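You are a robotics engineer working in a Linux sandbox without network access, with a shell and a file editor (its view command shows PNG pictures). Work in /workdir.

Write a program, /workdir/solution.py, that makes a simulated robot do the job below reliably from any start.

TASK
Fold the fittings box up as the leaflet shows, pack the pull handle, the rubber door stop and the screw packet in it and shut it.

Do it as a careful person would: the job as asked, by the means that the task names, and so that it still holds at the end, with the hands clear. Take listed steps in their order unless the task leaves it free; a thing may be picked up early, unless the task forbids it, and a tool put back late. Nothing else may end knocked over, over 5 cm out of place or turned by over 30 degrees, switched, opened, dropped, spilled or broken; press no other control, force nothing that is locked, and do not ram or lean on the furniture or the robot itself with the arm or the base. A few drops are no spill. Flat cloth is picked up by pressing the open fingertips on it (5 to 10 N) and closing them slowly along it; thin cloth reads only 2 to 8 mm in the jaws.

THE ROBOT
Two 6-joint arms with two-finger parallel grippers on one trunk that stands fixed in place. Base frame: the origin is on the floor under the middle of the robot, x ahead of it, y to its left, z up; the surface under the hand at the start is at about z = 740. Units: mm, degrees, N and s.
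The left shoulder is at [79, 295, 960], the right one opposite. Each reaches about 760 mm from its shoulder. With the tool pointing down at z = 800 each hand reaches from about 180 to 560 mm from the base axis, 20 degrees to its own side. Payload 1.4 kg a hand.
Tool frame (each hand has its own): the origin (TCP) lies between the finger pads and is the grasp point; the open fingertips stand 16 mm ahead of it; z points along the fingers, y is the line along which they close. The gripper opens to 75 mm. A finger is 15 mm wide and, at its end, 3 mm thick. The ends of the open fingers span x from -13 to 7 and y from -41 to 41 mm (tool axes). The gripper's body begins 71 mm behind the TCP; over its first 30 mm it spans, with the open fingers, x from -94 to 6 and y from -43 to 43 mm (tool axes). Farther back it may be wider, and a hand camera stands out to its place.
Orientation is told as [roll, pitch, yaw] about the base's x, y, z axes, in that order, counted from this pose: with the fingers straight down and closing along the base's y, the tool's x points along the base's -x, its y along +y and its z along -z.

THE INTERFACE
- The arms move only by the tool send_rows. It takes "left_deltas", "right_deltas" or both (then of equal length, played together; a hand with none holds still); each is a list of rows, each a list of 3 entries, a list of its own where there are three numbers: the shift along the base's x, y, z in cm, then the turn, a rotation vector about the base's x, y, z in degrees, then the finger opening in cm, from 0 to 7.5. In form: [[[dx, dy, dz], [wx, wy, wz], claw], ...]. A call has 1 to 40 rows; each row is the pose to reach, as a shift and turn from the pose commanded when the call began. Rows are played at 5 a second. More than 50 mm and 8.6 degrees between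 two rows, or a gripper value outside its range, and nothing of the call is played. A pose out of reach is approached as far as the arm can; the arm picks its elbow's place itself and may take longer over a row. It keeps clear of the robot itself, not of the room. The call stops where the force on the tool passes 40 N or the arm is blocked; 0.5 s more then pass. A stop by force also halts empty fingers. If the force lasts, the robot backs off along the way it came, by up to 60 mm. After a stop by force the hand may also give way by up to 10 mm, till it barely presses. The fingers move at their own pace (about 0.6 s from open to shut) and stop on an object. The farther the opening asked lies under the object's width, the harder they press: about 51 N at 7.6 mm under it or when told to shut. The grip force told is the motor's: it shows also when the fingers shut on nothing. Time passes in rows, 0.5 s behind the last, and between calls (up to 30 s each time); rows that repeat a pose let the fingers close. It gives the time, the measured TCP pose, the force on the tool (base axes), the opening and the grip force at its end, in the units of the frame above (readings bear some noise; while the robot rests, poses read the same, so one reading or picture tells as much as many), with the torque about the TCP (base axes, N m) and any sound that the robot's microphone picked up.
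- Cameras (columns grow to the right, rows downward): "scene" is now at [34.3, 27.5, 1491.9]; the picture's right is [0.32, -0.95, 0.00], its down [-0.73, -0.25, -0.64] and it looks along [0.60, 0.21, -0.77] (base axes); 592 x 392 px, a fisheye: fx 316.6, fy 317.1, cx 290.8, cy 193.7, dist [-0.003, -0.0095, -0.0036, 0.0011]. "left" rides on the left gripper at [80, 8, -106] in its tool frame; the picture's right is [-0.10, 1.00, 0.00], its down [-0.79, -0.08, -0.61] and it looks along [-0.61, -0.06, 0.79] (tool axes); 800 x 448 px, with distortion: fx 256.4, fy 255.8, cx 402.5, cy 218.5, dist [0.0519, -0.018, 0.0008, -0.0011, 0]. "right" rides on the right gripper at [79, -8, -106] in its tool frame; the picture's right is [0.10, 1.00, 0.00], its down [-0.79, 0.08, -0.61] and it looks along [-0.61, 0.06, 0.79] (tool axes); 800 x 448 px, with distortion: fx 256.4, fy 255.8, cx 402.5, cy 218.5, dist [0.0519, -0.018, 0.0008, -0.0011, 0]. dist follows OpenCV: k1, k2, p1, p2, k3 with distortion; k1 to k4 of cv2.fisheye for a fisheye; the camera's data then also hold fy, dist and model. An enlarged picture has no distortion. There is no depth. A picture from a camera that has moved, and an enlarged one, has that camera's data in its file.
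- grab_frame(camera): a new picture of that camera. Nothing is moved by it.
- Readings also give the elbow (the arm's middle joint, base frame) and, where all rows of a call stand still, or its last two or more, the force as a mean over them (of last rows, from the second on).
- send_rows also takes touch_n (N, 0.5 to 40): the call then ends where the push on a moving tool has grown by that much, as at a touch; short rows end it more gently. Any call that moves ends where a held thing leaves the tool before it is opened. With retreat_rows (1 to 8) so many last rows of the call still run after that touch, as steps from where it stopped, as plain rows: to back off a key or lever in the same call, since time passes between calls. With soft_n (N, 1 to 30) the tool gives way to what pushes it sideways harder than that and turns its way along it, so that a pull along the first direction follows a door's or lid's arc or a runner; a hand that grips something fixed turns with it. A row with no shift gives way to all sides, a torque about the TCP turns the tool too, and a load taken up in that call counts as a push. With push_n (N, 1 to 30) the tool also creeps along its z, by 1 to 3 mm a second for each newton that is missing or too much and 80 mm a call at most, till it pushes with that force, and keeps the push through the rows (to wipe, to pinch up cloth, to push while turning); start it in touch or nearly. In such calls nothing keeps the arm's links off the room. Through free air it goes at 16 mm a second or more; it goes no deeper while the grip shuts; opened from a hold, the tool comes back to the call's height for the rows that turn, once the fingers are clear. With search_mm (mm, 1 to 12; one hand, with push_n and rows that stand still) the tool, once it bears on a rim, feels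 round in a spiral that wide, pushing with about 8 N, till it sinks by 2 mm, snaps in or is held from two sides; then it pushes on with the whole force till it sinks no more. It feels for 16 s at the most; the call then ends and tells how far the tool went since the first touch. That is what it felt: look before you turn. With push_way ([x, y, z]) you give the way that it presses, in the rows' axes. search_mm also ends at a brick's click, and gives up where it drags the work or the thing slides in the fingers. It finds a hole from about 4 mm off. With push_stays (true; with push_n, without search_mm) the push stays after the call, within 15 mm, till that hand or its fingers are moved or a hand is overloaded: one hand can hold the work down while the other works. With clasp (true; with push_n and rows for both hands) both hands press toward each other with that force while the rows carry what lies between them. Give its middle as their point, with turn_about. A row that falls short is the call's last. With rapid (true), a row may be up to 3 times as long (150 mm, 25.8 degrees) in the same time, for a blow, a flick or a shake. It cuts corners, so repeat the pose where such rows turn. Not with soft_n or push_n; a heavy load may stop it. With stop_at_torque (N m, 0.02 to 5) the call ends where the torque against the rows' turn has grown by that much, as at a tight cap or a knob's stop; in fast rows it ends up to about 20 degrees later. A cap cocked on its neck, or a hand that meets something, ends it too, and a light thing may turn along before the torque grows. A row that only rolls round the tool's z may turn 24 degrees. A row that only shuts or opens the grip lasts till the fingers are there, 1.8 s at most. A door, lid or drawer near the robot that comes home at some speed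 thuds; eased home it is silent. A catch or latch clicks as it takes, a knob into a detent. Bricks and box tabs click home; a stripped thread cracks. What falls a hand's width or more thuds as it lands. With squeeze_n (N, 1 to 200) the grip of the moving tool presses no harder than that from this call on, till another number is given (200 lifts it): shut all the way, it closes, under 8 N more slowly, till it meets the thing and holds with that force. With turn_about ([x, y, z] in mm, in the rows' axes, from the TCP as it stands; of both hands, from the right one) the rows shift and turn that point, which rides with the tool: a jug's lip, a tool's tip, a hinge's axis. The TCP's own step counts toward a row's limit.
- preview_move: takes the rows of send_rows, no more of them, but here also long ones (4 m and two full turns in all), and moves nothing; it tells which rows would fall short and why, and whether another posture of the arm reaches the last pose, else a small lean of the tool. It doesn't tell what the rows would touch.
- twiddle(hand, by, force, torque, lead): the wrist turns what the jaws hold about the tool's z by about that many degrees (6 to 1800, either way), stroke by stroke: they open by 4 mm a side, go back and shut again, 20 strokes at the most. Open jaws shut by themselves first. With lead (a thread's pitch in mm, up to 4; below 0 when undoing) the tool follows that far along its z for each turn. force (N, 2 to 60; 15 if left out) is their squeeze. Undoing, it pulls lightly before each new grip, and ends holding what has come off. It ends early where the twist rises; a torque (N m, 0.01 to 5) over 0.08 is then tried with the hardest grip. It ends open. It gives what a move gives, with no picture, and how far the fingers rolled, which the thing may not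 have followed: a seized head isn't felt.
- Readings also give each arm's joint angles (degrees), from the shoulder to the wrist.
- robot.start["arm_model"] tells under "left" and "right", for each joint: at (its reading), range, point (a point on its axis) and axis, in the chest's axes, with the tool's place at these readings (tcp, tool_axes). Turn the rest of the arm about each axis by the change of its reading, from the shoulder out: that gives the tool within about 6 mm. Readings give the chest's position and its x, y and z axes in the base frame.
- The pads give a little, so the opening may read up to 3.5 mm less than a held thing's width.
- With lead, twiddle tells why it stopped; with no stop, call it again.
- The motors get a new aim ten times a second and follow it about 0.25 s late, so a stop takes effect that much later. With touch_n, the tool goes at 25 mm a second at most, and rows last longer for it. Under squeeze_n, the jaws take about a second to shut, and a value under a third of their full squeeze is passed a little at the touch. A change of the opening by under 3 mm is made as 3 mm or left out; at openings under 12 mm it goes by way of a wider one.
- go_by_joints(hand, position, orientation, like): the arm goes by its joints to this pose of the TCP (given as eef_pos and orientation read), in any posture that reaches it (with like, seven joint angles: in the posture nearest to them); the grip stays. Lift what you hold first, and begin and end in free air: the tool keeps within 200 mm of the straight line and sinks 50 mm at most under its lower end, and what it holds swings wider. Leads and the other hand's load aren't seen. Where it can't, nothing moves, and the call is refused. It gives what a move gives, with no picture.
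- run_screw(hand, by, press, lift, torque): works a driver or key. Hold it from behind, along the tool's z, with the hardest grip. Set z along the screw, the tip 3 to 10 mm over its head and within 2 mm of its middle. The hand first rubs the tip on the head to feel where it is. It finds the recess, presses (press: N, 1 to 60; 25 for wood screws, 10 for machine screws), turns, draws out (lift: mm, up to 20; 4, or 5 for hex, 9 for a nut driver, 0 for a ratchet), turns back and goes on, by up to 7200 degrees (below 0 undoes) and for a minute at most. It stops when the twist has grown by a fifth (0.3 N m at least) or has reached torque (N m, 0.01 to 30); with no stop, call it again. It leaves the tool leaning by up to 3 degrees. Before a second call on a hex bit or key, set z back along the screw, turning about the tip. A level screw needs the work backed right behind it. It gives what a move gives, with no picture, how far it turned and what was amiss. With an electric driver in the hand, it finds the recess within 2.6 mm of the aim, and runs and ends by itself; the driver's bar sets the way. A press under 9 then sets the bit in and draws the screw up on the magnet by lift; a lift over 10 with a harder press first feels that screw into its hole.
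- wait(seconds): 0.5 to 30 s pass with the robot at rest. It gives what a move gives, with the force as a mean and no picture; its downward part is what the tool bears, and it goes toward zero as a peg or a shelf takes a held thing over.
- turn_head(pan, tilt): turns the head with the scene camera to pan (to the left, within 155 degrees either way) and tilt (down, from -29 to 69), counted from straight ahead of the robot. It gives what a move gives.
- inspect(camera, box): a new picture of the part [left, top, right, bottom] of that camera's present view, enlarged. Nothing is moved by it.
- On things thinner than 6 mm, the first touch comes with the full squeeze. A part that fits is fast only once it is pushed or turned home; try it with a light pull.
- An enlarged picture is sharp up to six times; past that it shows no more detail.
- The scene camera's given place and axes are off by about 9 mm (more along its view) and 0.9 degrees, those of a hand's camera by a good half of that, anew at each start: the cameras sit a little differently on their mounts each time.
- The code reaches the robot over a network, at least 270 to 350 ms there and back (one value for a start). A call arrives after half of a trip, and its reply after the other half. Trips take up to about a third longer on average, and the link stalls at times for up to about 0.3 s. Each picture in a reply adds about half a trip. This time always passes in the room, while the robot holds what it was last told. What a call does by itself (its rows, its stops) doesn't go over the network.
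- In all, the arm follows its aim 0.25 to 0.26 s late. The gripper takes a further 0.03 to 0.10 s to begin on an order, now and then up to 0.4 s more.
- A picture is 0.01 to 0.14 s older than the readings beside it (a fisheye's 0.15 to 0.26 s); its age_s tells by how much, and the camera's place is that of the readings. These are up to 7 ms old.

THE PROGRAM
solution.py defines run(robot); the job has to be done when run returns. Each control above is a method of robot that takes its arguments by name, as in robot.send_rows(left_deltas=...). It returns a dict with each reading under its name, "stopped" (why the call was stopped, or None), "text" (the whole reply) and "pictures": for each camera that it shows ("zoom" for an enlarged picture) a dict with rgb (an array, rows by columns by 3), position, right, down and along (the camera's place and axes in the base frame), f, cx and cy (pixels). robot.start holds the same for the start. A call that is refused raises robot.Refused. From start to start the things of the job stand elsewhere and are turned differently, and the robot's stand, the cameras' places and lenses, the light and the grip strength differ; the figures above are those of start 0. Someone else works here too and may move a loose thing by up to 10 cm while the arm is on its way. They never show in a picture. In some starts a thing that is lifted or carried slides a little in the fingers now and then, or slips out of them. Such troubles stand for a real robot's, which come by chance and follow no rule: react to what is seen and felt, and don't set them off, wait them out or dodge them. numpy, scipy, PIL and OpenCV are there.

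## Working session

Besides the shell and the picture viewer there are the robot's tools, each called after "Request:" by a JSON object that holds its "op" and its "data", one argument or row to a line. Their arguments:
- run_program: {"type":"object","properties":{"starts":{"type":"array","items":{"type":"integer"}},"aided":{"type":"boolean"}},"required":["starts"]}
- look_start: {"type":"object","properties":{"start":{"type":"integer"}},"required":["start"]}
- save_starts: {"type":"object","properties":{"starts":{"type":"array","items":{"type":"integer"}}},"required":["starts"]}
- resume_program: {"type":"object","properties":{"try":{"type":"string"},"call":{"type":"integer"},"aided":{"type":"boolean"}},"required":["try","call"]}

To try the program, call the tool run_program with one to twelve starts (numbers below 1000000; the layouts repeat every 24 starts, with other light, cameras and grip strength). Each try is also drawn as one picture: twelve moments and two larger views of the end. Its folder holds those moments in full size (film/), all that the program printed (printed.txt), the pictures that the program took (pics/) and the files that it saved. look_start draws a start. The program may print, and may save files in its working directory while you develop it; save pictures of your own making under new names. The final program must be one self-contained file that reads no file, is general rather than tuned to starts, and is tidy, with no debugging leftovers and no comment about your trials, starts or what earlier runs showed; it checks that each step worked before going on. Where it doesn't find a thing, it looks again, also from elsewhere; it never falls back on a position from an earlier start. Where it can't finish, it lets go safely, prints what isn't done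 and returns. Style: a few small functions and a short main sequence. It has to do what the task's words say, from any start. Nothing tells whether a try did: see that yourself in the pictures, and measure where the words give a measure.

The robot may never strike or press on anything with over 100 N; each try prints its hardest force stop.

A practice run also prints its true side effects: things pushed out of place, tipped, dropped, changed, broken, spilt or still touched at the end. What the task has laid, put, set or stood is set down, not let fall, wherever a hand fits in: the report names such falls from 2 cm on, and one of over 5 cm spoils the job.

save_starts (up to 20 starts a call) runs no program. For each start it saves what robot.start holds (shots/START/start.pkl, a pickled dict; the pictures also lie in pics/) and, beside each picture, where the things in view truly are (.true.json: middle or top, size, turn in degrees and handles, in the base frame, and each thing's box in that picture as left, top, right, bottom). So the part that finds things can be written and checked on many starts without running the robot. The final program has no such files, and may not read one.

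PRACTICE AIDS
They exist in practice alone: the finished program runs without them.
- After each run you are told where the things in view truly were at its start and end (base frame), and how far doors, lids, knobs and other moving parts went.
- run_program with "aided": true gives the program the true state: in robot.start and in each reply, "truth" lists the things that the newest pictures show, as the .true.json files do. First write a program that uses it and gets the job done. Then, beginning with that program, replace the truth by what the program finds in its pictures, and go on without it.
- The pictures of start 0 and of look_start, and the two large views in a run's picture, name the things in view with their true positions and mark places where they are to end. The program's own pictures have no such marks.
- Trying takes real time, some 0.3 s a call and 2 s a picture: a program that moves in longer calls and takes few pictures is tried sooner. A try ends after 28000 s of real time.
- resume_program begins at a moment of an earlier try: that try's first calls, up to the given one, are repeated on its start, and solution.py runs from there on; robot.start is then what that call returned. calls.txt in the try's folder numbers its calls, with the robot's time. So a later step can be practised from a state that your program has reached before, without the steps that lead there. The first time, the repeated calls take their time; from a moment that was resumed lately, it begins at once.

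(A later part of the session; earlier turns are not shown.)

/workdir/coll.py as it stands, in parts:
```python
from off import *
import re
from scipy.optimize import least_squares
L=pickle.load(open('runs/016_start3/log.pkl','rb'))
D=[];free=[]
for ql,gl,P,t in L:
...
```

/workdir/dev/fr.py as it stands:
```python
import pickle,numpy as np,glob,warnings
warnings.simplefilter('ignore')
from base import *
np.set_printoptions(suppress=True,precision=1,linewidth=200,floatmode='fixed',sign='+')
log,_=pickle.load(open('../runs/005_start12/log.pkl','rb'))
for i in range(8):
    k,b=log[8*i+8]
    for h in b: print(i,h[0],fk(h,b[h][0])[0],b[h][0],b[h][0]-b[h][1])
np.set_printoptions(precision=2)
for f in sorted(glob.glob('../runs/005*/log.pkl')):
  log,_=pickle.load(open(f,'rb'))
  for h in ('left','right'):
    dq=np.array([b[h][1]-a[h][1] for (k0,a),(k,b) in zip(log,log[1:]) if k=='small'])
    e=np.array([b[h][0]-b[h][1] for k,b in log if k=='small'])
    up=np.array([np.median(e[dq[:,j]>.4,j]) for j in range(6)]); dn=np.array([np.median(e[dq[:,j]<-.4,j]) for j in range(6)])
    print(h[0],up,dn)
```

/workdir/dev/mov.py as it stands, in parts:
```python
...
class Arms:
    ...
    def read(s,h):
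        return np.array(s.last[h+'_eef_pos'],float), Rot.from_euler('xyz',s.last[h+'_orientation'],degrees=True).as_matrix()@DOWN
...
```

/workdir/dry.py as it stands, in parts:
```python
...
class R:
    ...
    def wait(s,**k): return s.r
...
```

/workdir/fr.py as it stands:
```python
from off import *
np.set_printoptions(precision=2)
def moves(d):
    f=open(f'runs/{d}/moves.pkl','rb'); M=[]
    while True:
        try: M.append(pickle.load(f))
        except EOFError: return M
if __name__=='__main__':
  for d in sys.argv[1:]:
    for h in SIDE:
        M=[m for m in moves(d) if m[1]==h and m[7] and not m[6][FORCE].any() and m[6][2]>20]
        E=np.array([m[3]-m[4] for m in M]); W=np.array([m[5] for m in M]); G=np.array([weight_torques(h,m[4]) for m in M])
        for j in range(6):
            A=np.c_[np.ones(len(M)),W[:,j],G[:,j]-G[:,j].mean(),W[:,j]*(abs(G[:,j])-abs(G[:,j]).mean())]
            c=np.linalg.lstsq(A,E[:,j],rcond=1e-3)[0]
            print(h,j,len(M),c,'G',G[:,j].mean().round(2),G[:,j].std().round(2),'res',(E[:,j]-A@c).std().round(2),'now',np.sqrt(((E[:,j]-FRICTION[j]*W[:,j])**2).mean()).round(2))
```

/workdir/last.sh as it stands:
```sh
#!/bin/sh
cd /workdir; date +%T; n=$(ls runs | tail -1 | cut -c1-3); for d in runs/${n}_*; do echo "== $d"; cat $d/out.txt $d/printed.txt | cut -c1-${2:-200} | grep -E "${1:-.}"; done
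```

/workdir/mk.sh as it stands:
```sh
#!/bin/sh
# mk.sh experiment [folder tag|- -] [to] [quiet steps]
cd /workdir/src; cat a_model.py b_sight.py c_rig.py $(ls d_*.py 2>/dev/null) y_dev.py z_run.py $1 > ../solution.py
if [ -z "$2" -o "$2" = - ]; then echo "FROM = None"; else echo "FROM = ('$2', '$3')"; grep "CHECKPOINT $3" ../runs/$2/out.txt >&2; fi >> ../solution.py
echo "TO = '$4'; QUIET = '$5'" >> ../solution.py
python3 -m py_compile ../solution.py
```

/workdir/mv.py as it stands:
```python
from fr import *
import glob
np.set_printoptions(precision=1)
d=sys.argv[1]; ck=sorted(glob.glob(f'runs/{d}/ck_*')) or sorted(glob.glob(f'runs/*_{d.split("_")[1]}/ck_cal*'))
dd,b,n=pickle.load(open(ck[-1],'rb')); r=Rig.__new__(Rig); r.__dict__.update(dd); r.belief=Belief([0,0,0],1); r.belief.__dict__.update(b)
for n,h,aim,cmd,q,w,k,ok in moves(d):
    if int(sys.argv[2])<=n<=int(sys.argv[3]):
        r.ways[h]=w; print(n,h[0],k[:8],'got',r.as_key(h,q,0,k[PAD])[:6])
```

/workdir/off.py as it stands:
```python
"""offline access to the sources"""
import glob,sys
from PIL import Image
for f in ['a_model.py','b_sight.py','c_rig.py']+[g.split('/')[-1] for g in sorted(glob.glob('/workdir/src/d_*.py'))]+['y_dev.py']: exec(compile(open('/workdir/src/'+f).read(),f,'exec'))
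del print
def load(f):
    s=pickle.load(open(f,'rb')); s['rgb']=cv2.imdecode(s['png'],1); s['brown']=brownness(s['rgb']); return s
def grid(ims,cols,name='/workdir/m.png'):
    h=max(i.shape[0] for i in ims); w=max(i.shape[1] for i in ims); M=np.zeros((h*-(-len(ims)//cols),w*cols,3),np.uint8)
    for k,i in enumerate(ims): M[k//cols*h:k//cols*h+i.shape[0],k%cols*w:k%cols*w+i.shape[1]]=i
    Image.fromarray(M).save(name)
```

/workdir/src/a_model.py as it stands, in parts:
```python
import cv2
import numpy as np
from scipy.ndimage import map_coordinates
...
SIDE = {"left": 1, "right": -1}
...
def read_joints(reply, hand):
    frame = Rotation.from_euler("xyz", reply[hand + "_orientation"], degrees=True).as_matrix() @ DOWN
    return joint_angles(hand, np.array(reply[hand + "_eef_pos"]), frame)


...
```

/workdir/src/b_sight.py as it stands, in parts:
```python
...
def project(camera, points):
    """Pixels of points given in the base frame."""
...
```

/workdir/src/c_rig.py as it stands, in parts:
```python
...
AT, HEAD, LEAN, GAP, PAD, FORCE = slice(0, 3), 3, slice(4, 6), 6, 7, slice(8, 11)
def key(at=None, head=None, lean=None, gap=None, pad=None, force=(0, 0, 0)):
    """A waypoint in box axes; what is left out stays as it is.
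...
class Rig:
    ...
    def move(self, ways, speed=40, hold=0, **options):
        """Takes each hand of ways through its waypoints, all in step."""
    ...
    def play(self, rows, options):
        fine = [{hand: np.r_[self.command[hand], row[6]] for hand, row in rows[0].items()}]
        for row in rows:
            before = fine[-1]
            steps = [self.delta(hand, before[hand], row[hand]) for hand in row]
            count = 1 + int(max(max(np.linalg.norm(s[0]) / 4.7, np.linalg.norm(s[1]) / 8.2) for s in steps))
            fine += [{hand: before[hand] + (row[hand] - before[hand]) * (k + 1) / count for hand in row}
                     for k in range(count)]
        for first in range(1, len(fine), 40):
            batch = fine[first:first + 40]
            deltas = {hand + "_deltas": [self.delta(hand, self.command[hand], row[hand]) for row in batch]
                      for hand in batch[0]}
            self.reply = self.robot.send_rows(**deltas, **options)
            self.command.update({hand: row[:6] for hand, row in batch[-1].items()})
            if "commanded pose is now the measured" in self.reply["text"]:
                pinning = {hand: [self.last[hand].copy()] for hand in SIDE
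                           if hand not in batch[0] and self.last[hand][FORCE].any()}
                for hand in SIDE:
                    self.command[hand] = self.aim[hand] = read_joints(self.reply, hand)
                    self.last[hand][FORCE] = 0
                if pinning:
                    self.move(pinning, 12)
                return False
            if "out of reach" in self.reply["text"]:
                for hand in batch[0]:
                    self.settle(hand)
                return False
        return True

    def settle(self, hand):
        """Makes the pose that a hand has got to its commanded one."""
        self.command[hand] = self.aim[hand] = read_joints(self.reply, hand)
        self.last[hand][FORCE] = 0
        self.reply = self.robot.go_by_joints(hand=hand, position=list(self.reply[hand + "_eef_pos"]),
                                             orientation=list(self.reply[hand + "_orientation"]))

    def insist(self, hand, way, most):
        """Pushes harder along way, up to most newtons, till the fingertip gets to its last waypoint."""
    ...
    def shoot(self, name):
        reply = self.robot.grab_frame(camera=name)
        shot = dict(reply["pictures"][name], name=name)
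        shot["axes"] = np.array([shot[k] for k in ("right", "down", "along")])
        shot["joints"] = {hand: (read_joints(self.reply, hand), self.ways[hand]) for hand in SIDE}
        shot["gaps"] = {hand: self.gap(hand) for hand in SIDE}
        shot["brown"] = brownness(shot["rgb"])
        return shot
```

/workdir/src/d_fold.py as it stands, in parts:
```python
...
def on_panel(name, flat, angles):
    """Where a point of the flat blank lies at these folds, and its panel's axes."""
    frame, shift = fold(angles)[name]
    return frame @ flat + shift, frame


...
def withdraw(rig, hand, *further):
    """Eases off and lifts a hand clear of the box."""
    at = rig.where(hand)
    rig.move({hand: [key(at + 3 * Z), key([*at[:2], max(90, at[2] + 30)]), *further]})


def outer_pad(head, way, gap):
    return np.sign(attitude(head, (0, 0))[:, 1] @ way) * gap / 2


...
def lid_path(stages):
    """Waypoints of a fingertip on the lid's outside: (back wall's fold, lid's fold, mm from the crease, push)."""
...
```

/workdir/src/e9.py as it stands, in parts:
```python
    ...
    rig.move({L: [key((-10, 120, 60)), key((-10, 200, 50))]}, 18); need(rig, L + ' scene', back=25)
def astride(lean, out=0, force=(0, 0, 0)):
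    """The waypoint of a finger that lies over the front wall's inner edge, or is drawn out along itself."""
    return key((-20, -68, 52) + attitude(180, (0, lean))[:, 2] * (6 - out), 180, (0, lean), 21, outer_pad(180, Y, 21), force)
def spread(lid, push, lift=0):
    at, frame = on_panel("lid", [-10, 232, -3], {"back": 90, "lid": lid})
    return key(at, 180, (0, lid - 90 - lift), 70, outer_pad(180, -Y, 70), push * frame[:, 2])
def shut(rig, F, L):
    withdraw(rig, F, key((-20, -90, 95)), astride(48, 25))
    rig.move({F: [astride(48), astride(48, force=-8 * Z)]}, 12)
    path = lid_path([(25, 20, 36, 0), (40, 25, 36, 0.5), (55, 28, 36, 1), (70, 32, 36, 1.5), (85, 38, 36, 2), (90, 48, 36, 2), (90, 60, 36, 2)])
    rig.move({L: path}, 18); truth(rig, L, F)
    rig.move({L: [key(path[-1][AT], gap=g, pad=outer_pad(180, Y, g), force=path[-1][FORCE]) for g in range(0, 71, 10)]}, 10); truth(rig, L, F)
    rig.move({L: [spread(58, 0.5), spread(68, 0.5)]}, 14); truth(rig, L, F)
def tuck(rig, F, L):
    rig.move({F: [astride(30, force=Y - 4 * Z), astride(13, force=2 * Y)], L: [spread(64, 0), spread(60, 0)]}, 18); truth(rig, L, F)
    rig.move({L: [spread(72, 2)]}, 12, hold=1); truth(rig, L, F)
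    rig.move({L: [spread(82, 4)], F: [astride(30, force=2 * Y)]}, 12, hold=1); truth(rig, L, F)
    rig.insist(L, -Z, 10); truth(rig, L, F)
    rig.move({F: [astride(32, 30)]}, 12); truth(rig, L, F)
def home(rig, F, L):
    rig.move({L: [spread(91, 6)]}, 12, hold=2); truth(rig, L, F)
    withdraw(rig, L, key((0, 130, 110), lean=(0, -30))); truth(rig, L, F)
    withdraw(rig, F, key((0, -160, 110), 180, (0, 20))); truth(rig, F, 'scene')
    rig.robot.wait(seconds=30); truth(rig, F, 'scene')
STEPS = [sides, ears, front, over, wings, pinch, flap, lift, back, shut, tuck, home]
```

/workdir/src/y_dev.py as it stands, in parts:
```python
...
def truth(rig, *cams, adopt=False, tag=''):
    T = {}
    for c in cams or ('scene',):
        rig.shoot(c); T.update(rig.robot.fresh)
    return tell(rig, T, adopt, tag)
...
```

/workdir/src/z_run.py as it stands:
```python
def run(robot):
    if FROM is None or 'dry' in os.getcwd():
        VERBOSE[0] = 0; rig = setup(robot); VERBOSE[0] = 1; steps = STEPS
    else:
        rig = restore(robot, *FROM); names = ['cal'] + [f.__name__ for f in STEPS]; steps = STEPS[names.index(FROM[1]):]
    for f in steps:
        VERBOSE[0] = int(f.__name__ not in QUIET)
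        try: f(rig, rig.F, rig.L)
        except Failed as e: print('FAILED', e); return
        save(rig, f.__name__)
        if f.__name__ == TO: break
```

Request:
{"op": "resume_program", "data": {
  "try": "047_start18",
  "call": 208,
  "aided": true
}}

```text
start 18: the program ran to its end; ended at 563 s after 42 calls; force stops 0; side effects: none; picture: runs/049_start18/film.png
truly, at the start (base frame, mm): fittings box middle [418.0, 125.0, 741.0], turned 176.0 degrees; pull handle middle [531.0, 391.0, 750.0], turned -100.0 degrees; fittings box inside top [417.0, 123.0, 743.0], turned 176.0 degrees; rubber door stop middle [724.0, 457.0, 750.0], turned -167.0 degrees; screw packet middle [626.0, -102.0, 750.0], turned 10.0 degrees; fittings box right lid wing middle [288.0, -67.0, 741.0], turned to 0.0 degrees (shut 90.0, open 0.0); fittings box right back ear middle [285.0, 33.0, 741.0], turned to 0.0 degrees (shut 90.0, open 0.0); fittings box lid middle [404.0, -72.0, 741.0], turned to 0.0 degrees (shut 90.0, open 0.0); fittings box back wall middle [410.0, 24.0, 741.0], turned to -0.0 degrees (shut 90.0, open 0.0); fittings box right side middle [292.0, 133.0, 741.0], turned to 0.0 degrees (shut 90.0, open 0.0); fittings box lid flap middle [397.0, -163.0, 741.0], turned to 0.0 degrees (shut 90.0, open 0.0); hanger screw middle [420.0, 553.0, 762.0], turned 0.0 degrees; hanger screw middle [420.0, 578.0, 762.0], turned 0.0 degrees; hanger screw middle [420.0, 603.0, 762.0], turned 0.0 degrees; screw block middle [420.0, 590.0, 750.0], turned -90.0 degrees; hanger screw middle [420.0, 628.0, 762.0], turned 0.0 degrees
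truly, at the end (base frame, mm): fittings box middle [381.0, 87.0, 741.0], turned -180.0 degrees; pull handle middle [531.0, 391.0, 750.0], turned -100.0 degrees; fittings box inside top [381.0, 86.0, 743.0], turned -180.0 degrees; rubber door stop middle [724.0, 457.0, 750.0], turned -167.0 degrees; screw packet middle [626.0, -102.0, 750.0], turned 10.0 degrees; fittings box lid middle [382.0, -2.0, 849.0], turned to 53.6 degrees (shut 90.0, open 0.0); fittings box back wall middle [382.0, -5.0, 761.0], turned to 51.1 degrees (shut 90.0, open 0.0); fittings box left lid wing middle [478.0, 18.0, 847.0], turned to 91.5 degrees (shut 90.0, open 0.0); fittings box lid flap middle [382.0, 19.0, 938.0], turned to -5.9 degrees (shut 90.0, open 0.0); fittings box left back ear middle [456.0, 14.0, 766.0], turned to 88.3 degrees (shut 90.0, open 0.0); fittings box right lid wing middle [285.0, 16.0, 847.0], turned to 90.2 degrees (shut 90.0, open 0.0); fittings box wall top middle [380.0, 161.0, 791.0], turned to 82.6 degrees (shut 90.0, open 0.0); fittings box right back ear middle [308.0, 13.0, 766.0], turned to 89.4 degrees (shut 90.0, open 0.0); fittings box front wall middle [380.0, 164.0, 766.0], turned to 89.5 degrees (shut 90.0, open 0.0); fittings box inner wall middle [380.0, 157.0, 767.0], turned to 96.5 degrees (shut 90.0, open 0.0); fittings box left side middle [483.0, 88.0, 766.0], turned to 89.5 degrees (shut 90.0, open 0.0)
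truly, parts that move: fittings box right lid wing turns from 90 (shut) to 0 (open) degrees: 0 at the start, 0 to 91.1 on the way, 90.2 at the end; fittings box right back ear turns from 90 (shut) to 0 (open) degrees: 0 at the start, 0 to 90.4 on the way, 89.4 at the end; fittings box lid turns from 90 (shut) to 0 (open) degrees: 0 at the start, 0 to 93.2 on the way, 53.6 at the end; fittings box back wall turns from 90 (shut) to 0 (open) degrees: -0 at the start, -0 to 90.6 on the way, 51.1 at the end; fittings box right side turns from 90 (shut) to 0 (open) degrees: 0 at the start, 0 to 90.1 on the way, 90.1 at the end; fittings box lid flap turns from 90 (shut) to 0 (open) degrees: 0 at the start, -44 to 62.6 on the way, -5.9 at the end; fittings box inner wall turns from 90 (shut) to 0 (open) degrees: 97.5 at the start, 96.5 to 97.5 on the way, 96.5 at the end; fittings box front wall turns from 90 (shut) to 0 (open) degrees: 89.5 at the start, 89.4 to 89.5 on the way, 89.5 at the end
```

```bash
cd /workdir && ./last.sh . 170
```

```text
13:32:10
== runs/049_start18
209 l at=-20 -82 65 o=180 0 48 d=-3 0 -2 f=0 0 0 F=0 -1 -2 g=21
210 l at=-20 -64 48 o=180 0 48 d=-4 -2 -7 f=0 0 -8 F=0 1 -7 g=21
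211 r at=-10 48 72 o=180 0 -38 d=4 -1 4 f=0 -1 -2 F=3 -3 -3 g=0
   T 213  front=90 top=82 inner=98 back=90 lid=53 flap=55 fs=90 fbe=92 fw=93 ns=90 nbe=90 nw=91 x=386 y=100
214 r at=-10 48 72 o=180 0 -38 d=6 9 -3 f=0 -1 -2 F=3 -6 -3 g=70
   T 216  
217 r at=-10 -20 95 o=180 0 -22 d=4 4 5 f=0 0 0 F=5 -8 -3 g=70
   T 219  lid=64
CHECKPOINT shut 219
NOTE 220 ['stopped in row 4 (left hand): the held thing left the tool; the commanded pose is now the measured one']
220 l at=-20 -67 46 o=180 0 13 d=-2 0 -3 f=0 0 0 F=1 0 0 g=21
220 r at=-10 -13 108 o=180 0 -30 d=3 1 -2 f=0 0 0 F=1 -1 -2 g=70
   T 222  back=86 lid=66 flap=60
223 r at=-10 -23 88 o=180 0 -18 d=4 12 15 f=0 -1 -2 F=4 -11 -8 g=69
   T 225  back=84 lid=68 flap=53 fbe=89 y=102
CLOSE 226 8
226 r at=-10 -28 70 o=180 0 -8 d=4 17 36 f=0 -1 -4 F=4 -11 -15 g=69
226 l at=-20 -65 47 o=180 0 30 d=-1 -4 -1 f=0 2 0 F=1 7 4 g=20
   T 228  lid=67 flap=59 nfe=90 x=388 y=105
CLOSE 229 -5
229 r at=-10 -28 70 o=180 0 -8 d=4 17 35 f=0 -1 -7 F=3 -12 -22 g=69
CLOSE 230 -10
230 r at=-10 -28 70 o=180 0 -8 d=3 17 34 f=0 -1 -10 F=2 -12 -24 g=69
CLOSE 231 -8
NOTE 231 ['right hand out of reach, approached as far as the arm can: row 1 (row 1: the arm would meet the other arm; short by 10.0 mm and 2.0 degrees)']
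232 r at=-10 -28 70 o=180 0 -8 d=5 19 40 f=0 0 0 F=-2 0 -6 g=70
CLOSE 233 -6
233 r at=-10 -28 70 o=181 -1 -7 d=4 18 37 f=0 0 -3 F=4 -14 -16 g=69
   T 235  flap=63
CLOSE 236 9
236 l at=-20 -81 72 o=180 0 32 d=2 -10 -4 f=0 0 0 F=0 0 4 g=21
   T 238  back=87 lid=83 flap=-34 x=390 y=109
CHECKPOINT tuck 238
CLIP 239 right [49.  82.  14.8 83.6  1.9 48.9]
CLOSE 239 1
239 r at=-10 -30 53 o=180 0 1 d=-2 10 1 f=0 0 -6 F=0 -4 -10 g=70
   T 241  lid=93 flap=-44 fw=92 x=381 y=95
CLIP 242 right [49.8 81.8 14.4 85.8  1.9 47.4]
CLOSE 242 2
242 r at=0 130 110 o=180 0 -30 d=0 -1 0 f=0 0 0 F=-3 3 2 g=70
   T 244  back=51 lid=54 flap=-6 y=87
245 l at=0 -160 110 o=180 0 20 d=0 -1 -1 f=0 0 0 F=4 -1 1 g=21
   T 247  
   T 250  
CHECKPOINT home 250
```

```bash
cd /workdir && python3 mv.py 049_start18 220 223; python3 - <<'E'
from off import *
s=[load(f'runs/049_start18/shots/{n}.pkl') for n in ('213','219','222','228')]
grid([cv2.resize(a['rgb'][:, 100:700],None,fx=1,fy=1) for a in s],2)
E
```

```text
220 l [-20.  -66.7  46.2 180.    0.   13.   21.   10.5] got [-22.3 -67.   42.9 180.1  -0.3  36.7]
220 r [-10.  -13.4 107.7 180.    0.  -30.   70.  -35. ] got [ -7.  -12.7 105.3 180.4   0.4 -24.2]
223 r [-10.  -23.3  87.8 180.    0.  -18.   70.  -35. ] got [ -6.2 -11.4 102.6 180.5  -0.5 -17.6]
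```

View /workdir/m.png

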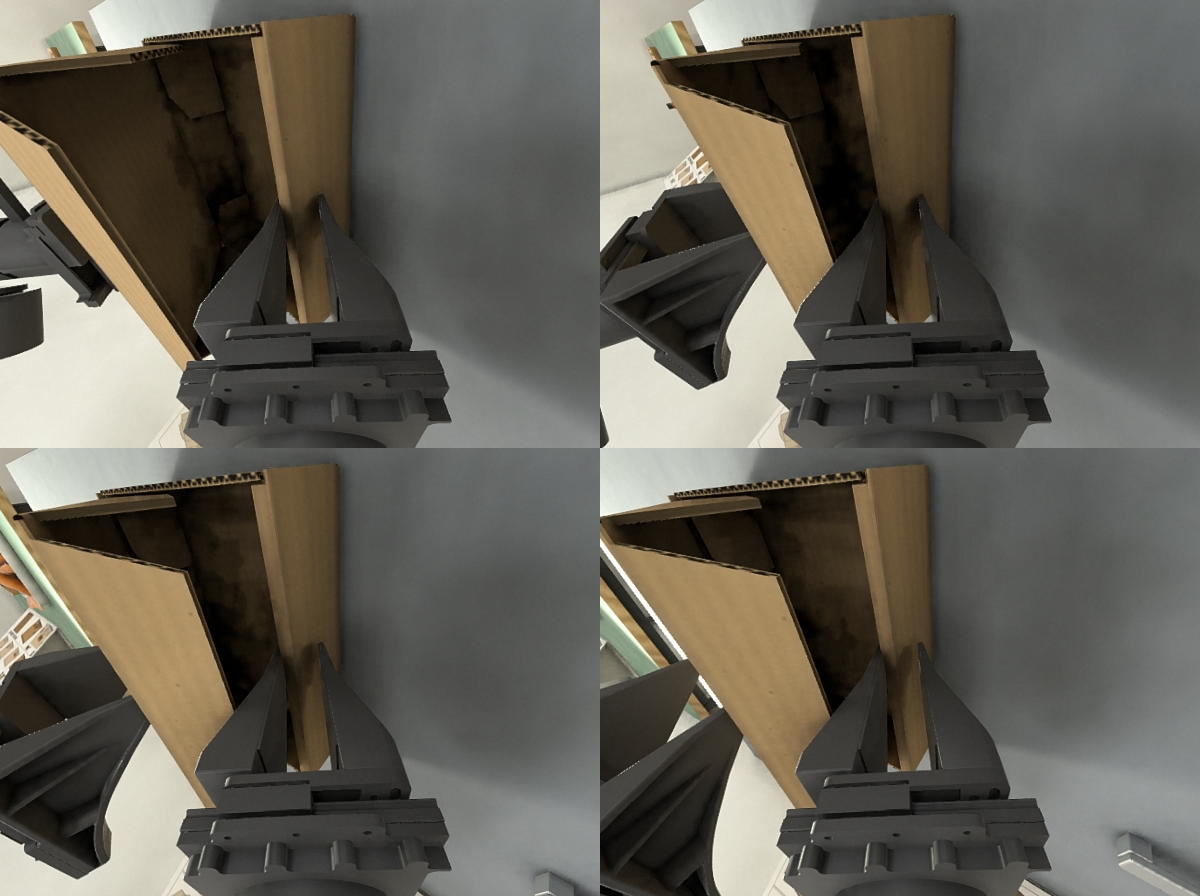

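```bash
cd /workdir/src && python3 - <<'E'
s=open('c_rig.py').read()
old=s[s.index('            if "commanded pose is now the measured"'):s.index('            if "out of reach"')]
new='''            slipped = re.search(r"stopped in row (\\d+).*held thing left", self.reply["text"])
            if slipped:
                rest = [{**{hand: np.r_[self.command[hand], self.last[hand][GAP]] for hand in SIDE}, **row}
                        for row in fine[min(first + int(slipped[1]) - 1, len(fine) - 1):]]
                self.command = {hand: read_joints(self.reply, hand) for hand in SIDE}
                return self.play(rest, {})
'''+old
s=s.replace(old,new)
open('c_rig.py','w').write(s)
s=open('a_model.py').read()
s=s.replace('import cv2\n','import re\n\nimport cv2\n',1)
open('a_model.py','w').write(s)
s=open('e9.py').read()
i=s.index('def spread')
s=s[:i]+'''def shut(rig, F, L):
    withdraw(rig, F, key((-20, -90, 95)), astride(48, 25))
    rig.move({F: [astride(48), astride(48, force=-8 * Z)]}, 12)
    path = lid_path([(b, l, 72, p) for b, l, p in ((25, 20, 0), (40, 25, 0.5), (55, 28, 1), (70, 32, 1), (85, 38, 1), (91, 48, 1), (91, 66, 1))])
    rig.move({L: path[:4]}, 18); truth(rig, L, F)
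    rig.move({L: path[4:]}, 18); truth(rig, L, F)
def tuck(rig, F, L):
    rig.move({F: [astride(30, force=Y - 4 * Z), astride(13, force=2 * Y)], L: lid_path([(90, 63, 72, 0.5), (90, 60, 72, 0.5)])}, 18); truth(rig, L, F)
    rig.move({L: lid_path([(90, 72, 72, 4)])}, 12, hold=1); truth(rig, L, F)
    rig.move({L: lid_path([(90, 82, 72, 6)]), F: [astride(30, force=2 * Y)]}, 12, hold=1); truth(rig, L, F)
    rig.insist(L, -Z, 12); truth(rig, L, F)
    rig.move({F: [astride(32, 30)]}, 12); truth(rig, L, F)
def home(rig, F, L):
    rig.move({L: lid_path([(90, 91, 72, 8)])}, 12, hold=2); truth(rig, L, F)
    withdraw(rig, L, key((0, 130, 110), lean=(0, -30))); truth(rig, L, F)
    withdraw(rig, F, key((0, -160, 110), 180, (0, 20))); truth(rig, F, 'scene')
    rig.robot.wait(seconds=30); truth(rig, F, 'scene')
STEPS = [sides, ears, front, over, wings, pinch, flap, lift, back, shut, tuck, home]
'''
open('e9.py','w').write(s)
E
cd /workdir && ./mk.sh e9.py 047_start18 back x "" && python3 dry.py | tail -5
```

```text
CHECKPOINT back 187
CHECKPOINT shut 195
CHECKPOINT tuck 209
CHECKPOINT home 221
CHECKPOINT back 208
```

Request:
{"op": "resume_program", "data": {
  "try": "047_start18",
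  "call": 208,
  "aided": true
}}

```text
start 18: the program ran to its end; ended at 559 s after 38 calls; force stops 0; side effects: fit box flap is still touched; picture: runs/050_start18/film.png
truly, at the start (base frame, mm): fittings box middle [418.0, 125.0, 741.0], turned 176.0 degrees; pull handle middle [531.0, 391.0, 750.0], turned -100.0 degrees; fittings box inside top [417.0, 123.0, 743.0], turned 176.0 degrees; rubber door stop middle [724.0, 457.0, 750.0], turned -167.0 degrees; screw packet middle [626.0, -102.0, 750.0], turned 10.0 degrees; fittings box right lid wing middle [288.0, -67.0, 741.0], turned to 0.0 degrees (shut 90.0, open 0.0); fittings box right back ear middle [285.0, 33.0, 741.0], turned to 0.0 degrees (shut 90.0, open 0.0); fittings box lid middle [404.0, -72.0, 741.0], turned to 0.0 degrees (shut 90.0, open 0.0); fittings box back wall middle [410.0, 24.0, 741.0], turned to -0.0 degrees (shut 90.0, open 0.0); fittings box right side middle [292.0, 133.0, 741.0], turned to 0.0 degrees (shut 90.0, open 0.0); fittings box lid flap middle [397.0, -163.0, 741.0], turned to 0.0 degrees (shut 90.0, open 0.0); hanger screw middle [420.0, 553.0, 762.0], turned 0.0 degrees; hanger screw middle [420.0, 578.0, 762.0], turned 0.0 degrees; hanger screw middle [420.0, 603.0, 762.0], turned 0.0 degrees; screw block middle [420.0, 590.0, 750.0], turned -90.0 degrees; hanger screw middle [420.0, 628.0, 762.0], turned 0.0 degrees
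truly, at the end (base frame, mm): fittings box middle [409.0, 144.0, 741.0], turned -177.0 degrees; pull handle middle [531.0, 391.0, 750.0], turned -100.0 degrees; fittings box inside top [409.0, 142.0, 743.0], turned -177.0 degrees; rubber door stop middle [724.0, 457.0, 750.0], turned -167.0 degrees; screw packet middle [626.0, -102.0, 750.0], turned 10.0 degrees; fittings box lid flap middle [418.0, -20.0, 926.0], turned to -3.4 degrees (shut 90.0, open 0.0); fittings box wall top middle [405.0, 217.0, 791.0], turned to 82.1 degrees (shut 90.0, open 0.0); fittings box lid middle [417.0, 7.0, 838.0], turned to 38.3 degrees (shut 90.0, open 0.0); fittings box front wall middle [405.0, 221.0, 766.0], turned to 89.5 degrees (shut 90.0, open 0.0); fittings box inner wall middle [405.0, 213.0, 767.0], turned to 97.0 degrees (shut 90.0, open 0.0); fittings box left lid wing middle [512.0, 29.0, 847.0], turned to 91.4 degrees (shut 90.0, open 0.0); fittings box right lid wing middle [319.0, 19.0, 847.0], turned to 90.1 degrees (shut 90.0, open 0.0); fittings box back wall middle [414.0, 47.0, 756.0], turned to 35.1 degrees (shut 90.0, open 0.0); fittings box right side middle [308.0, 138.0, 766.0], turned to 90.1 degrees (shut 90.0, open 0.0); fittings box left back ear middle [487.0, 74.0, 766.0], turned to 88.5 degrees (shut 90.0, open 0.0); fittings box right back ear middle [339.0, 66.0, 766.0], turned to 89.4 degrees (shut 90.0, open 0.0)
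truly, parts that move: fittings box right lid wing turns from 90 (shut) to 0 (open) degrees: 0 at the start, 0 to 91.1 on the way, 90.1 at the end; fittings box right back ear turns from 90 (shut) to 0 (open) degrees: 0 at the start, 0 to 90.4 on the way, 89.4 at the end; fittings box lid turns from 90 (shut) to 0 (open) degrees: 0 at the start, 0 to 92.4 on the way, 38.3 at the end; fittings box back wall turns from 90 (shut) to 0 (open) degrees: -0 at the start, -0 to 90.5 on the way, 35.1 at the end; fittings box right side turns from 90 (shut) to 0 (open) degrees: 0 at the start, 0 to 90.1 on the way, 90.1 at the end; fittings box lid flap turns from 90 (shut) to 0 (open) degrees: 0 at the start, -30.1 to 97.6 on the way, -3.4 at the end; fittings box inner wall turns from 90 (shut) to 0 (open) degrees: 97.5 at the start, 97 to 97.5 on the way, 97 at the end; fittings box front wall turns from 90 (shut) to 0 (open) degrees: 89.5 at the start, 89.4 to 89.5 on the way, 89.5 at the end
```

```bash
cd /workdir && ./last.sh . 170
```

```text
13:34:48
== runs/050_start18
209 l at=-20 -82 65 o=180 0 48 d=-3 0 -2 f=0 0 0 F=0 -1 -2 g=21
210 l at=-20 -64 48 o=180 0 48 d=-4 -2 -7 f=0 0 -8 F=0 1 -7 g=21
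211 r at=-10 83 119 o=180 0 -51 d=0 1 0 f=0 -1 0 F=4 -2 0 g=0
   T 213  front=90 top=82 inner=98 back=68 lid=35 flap=55 fs=90 fbe=92 fw=93 ns=90 nbe=90 nw=91 x=386 y=100
214 r at=-10 11 83 o=180 0 -36 d=1 0 3 f=0 0 -1 F=4 -4 -2 g=0
   T 216  back=90 lid=64
CHECKPOINT shut 216
NOTE 217 ['stopped in row 4 (left hand): the held thing left the tool; the commanded pose is now the measured one']
218 l at=-20 -67 46 o=180 0 13 d=0 0 -2 f=0 2 0 F=0 2 3 g=21
218 r at=-10 16 90 o=180 0 -38 d=2 2 6 f=0 0 0 F=-4 1 -1 g=0
   T 220  back=87 lid=59 flap=92 nfe=90 y=102
CLOSE 221 17
221 r at=-10 9 77 o=180 0 -35 d=2 1 6 f=0 -1 -4 F=5 -7 -7 g=0
   T 223  back=88 lid=68 flap=98
CLOSE 224 19
224 r at=-10 6 65 o=180 0 -32 d=2 2 16 f=0 -1 -6 F=4 -8 -11 g=0
224 l at=-20 -65 47 o=180 0 30 d=-2 -2 -5 f=0 2 0 F=0 1 0 g=21
   T 226  back=90 lid=66 flap=93 x=388 y=104
227 r at=-10 6 65 o=180 0 -32 d=2 1 15 f=0 -1 -9 F=-2 -5 -19 g=0
228 r at=-10 6 65 o=180 0 -32 d=2 1 14 f=0 -1 -12 F=-1 -5 -23 g=0
229 r at=-10 6 65 o=180 0 -32 d=1 2 13 f=0 -1 -15 F=2 -6 -24 g=0
   T 231  
232 l at=-20 -81 72 o=180 0 32 d=0 -21 -16 f=0 0 0 F=-1 2 5 g=21
   T 234  back=87 lid=92 flap=-29 fw=91 y=98
CHECKPOINT tuck 234
235 r at=-10 4 54 o=180 0 -30 d=25 -13 32 f=0 0 -8 F=5 -5 -1 g=0
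   T 237  back=85 lid=74 flap=-6 fbe=89 x=401 y=112
238 r at=0 130 110 o=180 0 -30 d=33 -51 72 f=0 0 0 F=-5 2 -1 g=0
   T 240  back=38 lid=39 flap=-3 x=410 y=137 yaw=4 tilt=3
241 l at=0 -160 110 o=180 0 20 d=-6 -20 -30 f=0 0 0 F=4 -2 0 g=21
   T 243  back=35 y=144 tilt=0
   T 246  
CHECKPOINT home 246
```

```bash
cd /workdir/src && python3 - <<'E'
s=open('e9.py').read()
i=s.index('def astride')
s=s[:i]+'''def cupped(back, lid, down=0, ahead=0):
    at, frame = on_panel("lid", [-10, 186, -2], {"back": back, "lid": lid})
    lean = np.degrees(np.arccos(np.clip((79 - at[1]) / 72, 0.6, 1)))
    return key(at, 180, (0, -lean), 72, outer_pad(180, -Y, 72), down * frame[:, 2] - ahead * Y)
def on_flap(lid, flap, push):
    at, frame = on_panel('flap', [-10, 298, -3], dict(back=90, lid=lid, flap=flap))
    return key(at, 180, (0, 45), 0, 0, push * frame[:, 2])
def shut(rig, F, L):
    withdraw(rig, F, key((0, -75, 95), 92, (0, 48), 60, 0), key((0, -75, 63)))
    rig.move({F: [key((0, -75, 53)), key(force=-14 * Z)]}, 12)
    path = [cupped(*a) for a in ((25, 20, 0), (40, 25, 0.5), (55, 28, 1), (70, 32, 1), (85, 38, 1), (90, 48, 1), (90, 57, 0.5, 1))]
    rig.move({L: path}, 18); truth(rig, L, F)
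def tuck(rig, F, L):
    rig.move({F: [key((0, -78, 57)), key((0, -125, 65)), key((-10, -125, 135), 180, (0, 45), 0), on_flap(48, 55, 0)]}, 25); truth(rig, L, F)
    for lid, flap, push in ((60, 55, 0), (63, 70, 1), (66, 85, 2), (68, 102, 3), (74, 102, 3), (77, 100, 3)):
        rig.move({F: [on_flap(lid, flap, push)], L: [cupped(90, lid, 0, 1 + push)]}, 12); truth(rig, L, F)
    rig.move({L: [cupped(90, 82, 3, 3)]}, 12, hold=1); truth(rig, L, F)
    rig.move({F: [key((-10, -90, 64))], L: [cupped(90, 84, 4, 1)]}, 12); truth(rig, L, F)
def home(rig, F, L):
    rig.move({L: [cupped(90, 91, 9, 1)]}, 12, hold=2); truth(rig, L, F)
    rig.move({L: [key((-10, 28, 62)), key((-10, 130, 110))]}, 18); truth(rig, L, F)
    withdraw(rig, F, key((0, -160, 110), 180, (0, 20))); truth(rig, F, 'scene')
    rig.robot.wait(seconds=30); truth(rig, F, 'scene')
STEPS = [sides, ears, front, over, wings, pinch, flap, lift, back, shut, tuck, home]
'''
open('e9.py','w').write(s)
E
cd /workdir && ./mk.sh e9.py 047_start18 back x "" && python3 dry.py | tail -5
```

```text
CHECKPOINT back 187
CHECKPOINT shut 192
CHECKPOINT tuck 219
CHECKPOINT home 231
CHECKPOINT back 208
```

Request:
{"op": "resume_program", "data": {
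  "try": "047_start18",
  "call": 208,
  "aided": true
}}

```text
start 18: the program ran to its end; ended at 566 s after 44 calls; force stops 0; side effects: none; picture: runs/051_start18/film.png
truly, at the start (base frame, mm): fittings box middle [418.0, 125.0, 741.0], turned 176.0 degrees; pull handle middle [531.0, 391.0, 750.0], turned -100.0 degrees; fittings box inside top [417.0, 123.0, 743.0], turned 176.0 degrees; rubber door stop middle [724.0, 457.0, 750.0], turned -167.0 degrees; screw packet middle [626.0, -102.0, 750.0], turned 10.0 degrees; fittings box right lid wing middle [288.0, -67.0, 741.0], turned to 0.0 degrees (shut 90.0, open 0.0); fittings box right back ear middle [285.0, 33.0, 741.0], turned to 0.0 degrees (shut 90.0, open 0.0); fittings box lid middle [404.0, -72.0, 741.0], turned to 0.0 degrees (shut 90.0, open 0.0); fittings box back wall middle [410.0, 24.0, 741.0], turned to -0.0 degrees (shut 90.0, open 0.0); fittings box right side middle [292.0, 133.0, 741.0], turned to 0.0 degrees (shut 90.0, open 0.0); fittings box lid flap middle [397.0, -163.0, 741.0], turned to 0.0 degrees (shut 90.0, open 0.0); hanger screw middle [420.0, 553.0, 762.0], turned 0.0 degrees; hanger screw middle [420.0, 578.0, 762.0], turned 0.0 degrees; hanger screw middle [420.0, 603.0, 762.0], turned 0.0 degrees; screw block middle [420.0, 590.0, 750.0], turned -90.0 degrees; hanger screw middle [420.0, 628.0, 762.0], turned 0.0 degrees
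truly, at the end (base frame, mm): fittings box middle [384.0, 99.0, 741.0], turned 179.0 degrees; pull handle middle [531.0, 391.0, 750.0], turned -100.0 degrees; rubber door stop middle [724.0, 457.0, 750.0], turned -167.0 degrees; screw packet middle [626.0, -102.0, 750.0], turned 10.0 degrees; fittings box back wall middle [383.0, 21.0, 766.0], turned to 87.6 degrees (shut 90.0, open 0.0); fittings box wall top middle [386.0, 172.0, 791.0], turned to 81.6 degrees (shut 90.0, open 0.0); fittings box front wall middle [386.0, 175.0, 766.0], turned to 89.5 degrees (shut 90.0, open 0.0); fittings box inner wall middle [385.0, 168.0, 767.0], turned to 97.6 degrees (shut 90.0, open 0.0); fittings box right back ear middle [309.0, 27.0, 766.0], turned to 89.5 degrees (shut 90.0, open 0.0); fittings box right front ear middle [313.0, 173.0, 766.0], turned to 89.6 degrees (shut 90.0, open 0.0); fittings box lid middle [384.0, 91.0, 787.0], turned to 95.0 degrees (shut 90.0, open 0.0); fittings box right lid wing middle [287.0, 96.0, 768.0], turned to 90.2 degrees (shut 90.0, open 0.0); fittings box right side middle [283.0, 100.0, 766.0], turned to 90.1 degrees (shut 90.0, open 0.0); fittings box left side middle [486.0, 97.0, 766.0], turned to 89.7 degrees (shut 90.0, open 0.0); hanger screw middle [420.0, 553.0, 762.0], turned 0.0 degrees; hanger screw middle [420.0, 578.0, 762.0], turned 0.0 degrees
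truly, parts that move: fittings box right lid wing turns from 90 (shut) to 0 (open) degrees: 0 at the start, 0 to 91.1 on the way, 90.2 at the end; fittings box right back ear turns from 90 (shut) to 0 (open) degrees: 0 at the start, 0 to 90.4 on the way, 89.5 at the end; fittings box lid turns from 90 (shut) to 0 (open) degrees: 0 at the start, 0 to 95 on the way, 95 at the end; fittings box back wall turns from 90 (shut) to 0 (open) degrees: -0 at the start, -0 to 90.5 on the way, 87.6 at the end; fittings box right side turns from 90 (shut) to 0 (open) degrees: 0 at the start, 0 to 90.1 on the way, 90.1 at the end; fittings box lid flap turns from 90 (shut) to 0 (open) degrees: 0 at the start, 0 to 94.3 on the way, 84.6 at the end; fittings box inner wall turns from 90 (shut) to 0 (open) degrees: 97.5 at the start, 97.5 to 97.6 on the way, 97.6 at the end; fittings box front wall turns from 90 (shut) to 0 (open) degrees: 89.5 at the start, 89.5 to 89.5 on the way, 89.5 at the end
```

```bash
cd /workdir && ./last.sh . 170
```

```text
13:39:29
== runs/051_start18
209 l at=0 -75 63 o=92 0 48 d=-1 1 -1 f=0 0 0 F=0 0 -2 g=60
210 l at=0 -75 53 o=92 0 48 d=-2 -1 -2 f=0 0 -14 F=2 -1 -14 g=60
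211 r at=-10 28 86 o=180 0 -45 d=-1 0 3 f=0 -1 0 F=4 -4 -2 g=72
   T 213  front=90 top=82 inner=98 back=90 lid=49 flap=55 fs=90 fbe=92 fw=93 ns=90 nbe=90 nw=91 x=387 y=107
CHECKPOINT shut 213
214 l at=-10 -59 144 o=180 0 45 d=-3 0 1 f=0 0 0 F=-5 2 0 g=0
   T 216  nfe=90 y=110
217 l at=-10 -76 114 o=180 0 45 d=-3 1 2 f=0 0 0 F=0 -2 -3 g=0
217 r at=-10 26 84 o=180 0 -43 d=1 -2 3 f=0 -1 0 F=4 -3 -1 g=72
   T 219  lid=58 flap=58
220 l at=-10 -75 99 o=180 0 45 d=-3 0 -1 f=0 1 -1 F=-1 2 -2 g=0
220 r at=-10 24 81 o=180 0 -41 d=0 -4 3 f=0 -2 0 F=3 -4 -1 g=72
   T 222  lid=64 flap=64 y=106
223 l at=-10 -72 85 o=180 0 45 d=-3 -2 -2 f=0 2 -1 F=1 4 -3 g=0
223 r at=-10 23 78 o=180 0 -39 d=0 -3 4 f=0 -3 0 F=5 -5 -2 g=72
   T 225  back=87 lid=73 flap=71
226 l at=-10 -66 76 o=180 0 45 d=-2 -3 0 f=0 3 -1 F=1 6 -4 g=0
226 r at=-10 22 76 o=180 0 -37 d=1 -2 4 f=0 -4 0 F=4 -6 -2 g=73
   T 228  back=86 lid=76 flap=90
229 l at=-10 -67 61 o=180 0 45 d=-3 -1 0 f=0 3 0 F=0 2 -3 g=0
229 r at=-10 19 71 o=180 0 -34 d=1 -3 7 f=0 -4 0 F=4 -8 -2 g=73
   T 231  lid=81 flap=94
232 l at=-10 -69 54 o=180 0 45 d=-3 -1 0 f=0 3 0 F=0 3 -3 g=0
232 r at=-10 18 68 o=180 0 -33 d=1 -3 7 f=0 -4 0 F=3 -6 -3 g=72
   T 234  lid=83 flap=93
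235 r at=-10 17 62 o=180 0 -31 d=0 -2 1 f=0 -3 -3 F=4 -6 -4 g=72
   T 237  y=104
238 l at=-10 -90 64 o=180 0 45 d=1 0 1 f=0 0 0 F=1 -1 3 g=0
238 r at=-10 17 60 o=180 0 -30 d=0 -2 0 f=0 -1 -4 F=3 -3 -4 g=72
   T 240  back=87 lid=86 flap=91
CHECKPOINT tuck 240
241 r at=-10 16 53 o=180 0 -29 d=-2 1 -6 f=0 -1 -9 F=4 -4 -9 g=73
   T 243  lid=95 flap=85 fw=92 y=102
244 r at=-10 130 110 o=180 0 -29 d=-3 -1 0 f=0 0 0 F=-4 3 1 g=72
   T 246  x=384 y=99
247 l at=0 -160 110 o=180 0 20 d=0 0 2 f=0 0 0 F=0 1 2 g=0
   T 249  
   T 252  
CHECKPOINT home 252
```

View /workdir/runs/051_start18/film.png

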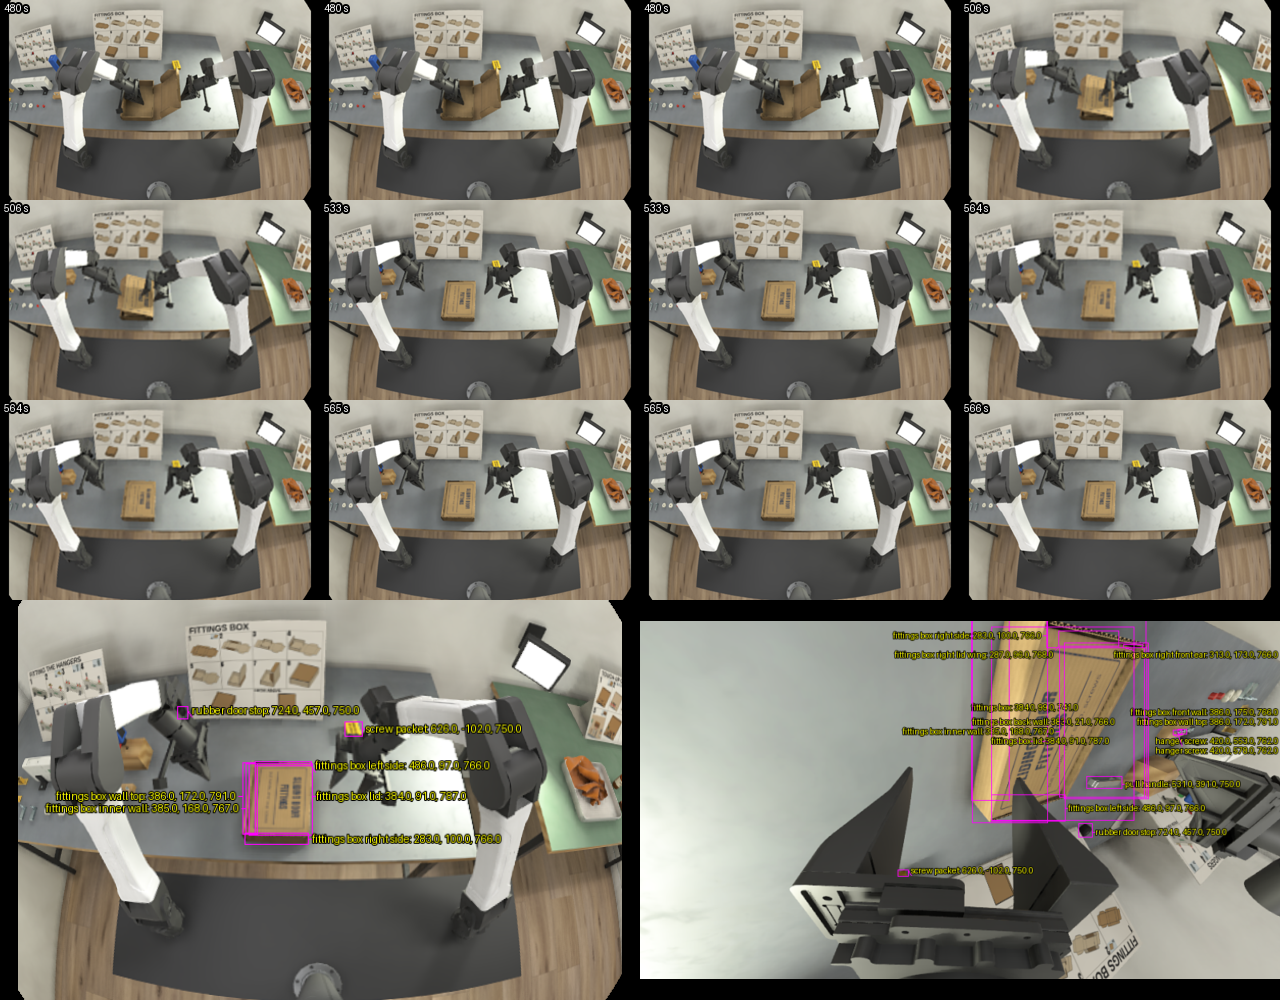

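```bash
cd /workdir && cp src/e9.py dev/e9_shut_ok.py && cp src/d_fold.py dev/d_fold_051.py && cat summ.py | head -20 && python3 - <<'E'
from off import *
def plan(cam,x0,x1,y0,y1,step,z=750):
    xs,ys=np.meshgrid(np.arange(x1,x0,-step),np.arange(y1,y0,-step),indexing='ij')
    px=project(cam,np.c_[xs.ravel(),ys.ravel(),np.full(xs.size,z)]).reshape(*xs.shape,2).astype(np.float32)
    return cv2.remap(cam['rgb'],px[...,0],px[...,1],cv2.INTER_CUBIC)
ims=[]
for n in range(24):
    s=pickle.load(open(f'shots/{n}/start.pkl','rb')); c=s['pictures']['scene']; c['position']=np.array(c['position'])
    im=plan(c,80,860,-640,680,4.2)
    for y in (400,-400): 
        for x in (300,400,500): cv2.circle(im,(int((680-y)/4.2),int((860-x)/4.2)),2,(255,0,0),-1)
    cv2.putText(im,str(n),(3,14),0,.5,(255,0,255),1); ims.append(im)
grid(ims,4)
E
```

```text
import json,pickle,numpy as np,glob
np.set_printoptions(suppress=True,precision=1)
def things(s):
    T={}
    for f in glob.glob(f'shots/{s}/pics/*.true.json'):
        for t in json.load(open(f))['things']: T[t['name']]=t
    return T
if __name__=='__main__':
  for s in range(24):
    T=things(s); d=pickle.load(open(f'shots/{s}/start.pkl','rb'))
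    b=T['fittings box']
    lid=T.get('fittings box lid') or T.get('fittings box back wall')
    ld=None
    if lid:
      v=np.array(lid['centre'])-b['centre']; ld=round(np.degrees(np.arctan2(v[1],v[0])))
    print(s,b['centre'],b['size'],b['yaw'],'lid',ld,len(T),'|',*[(n[:4],T[n]['centre'][:2],T[n]['size'],T[n]['yaw']) if n in T else None for n in ['pull handle','rubber door stop','screw packet']])
```

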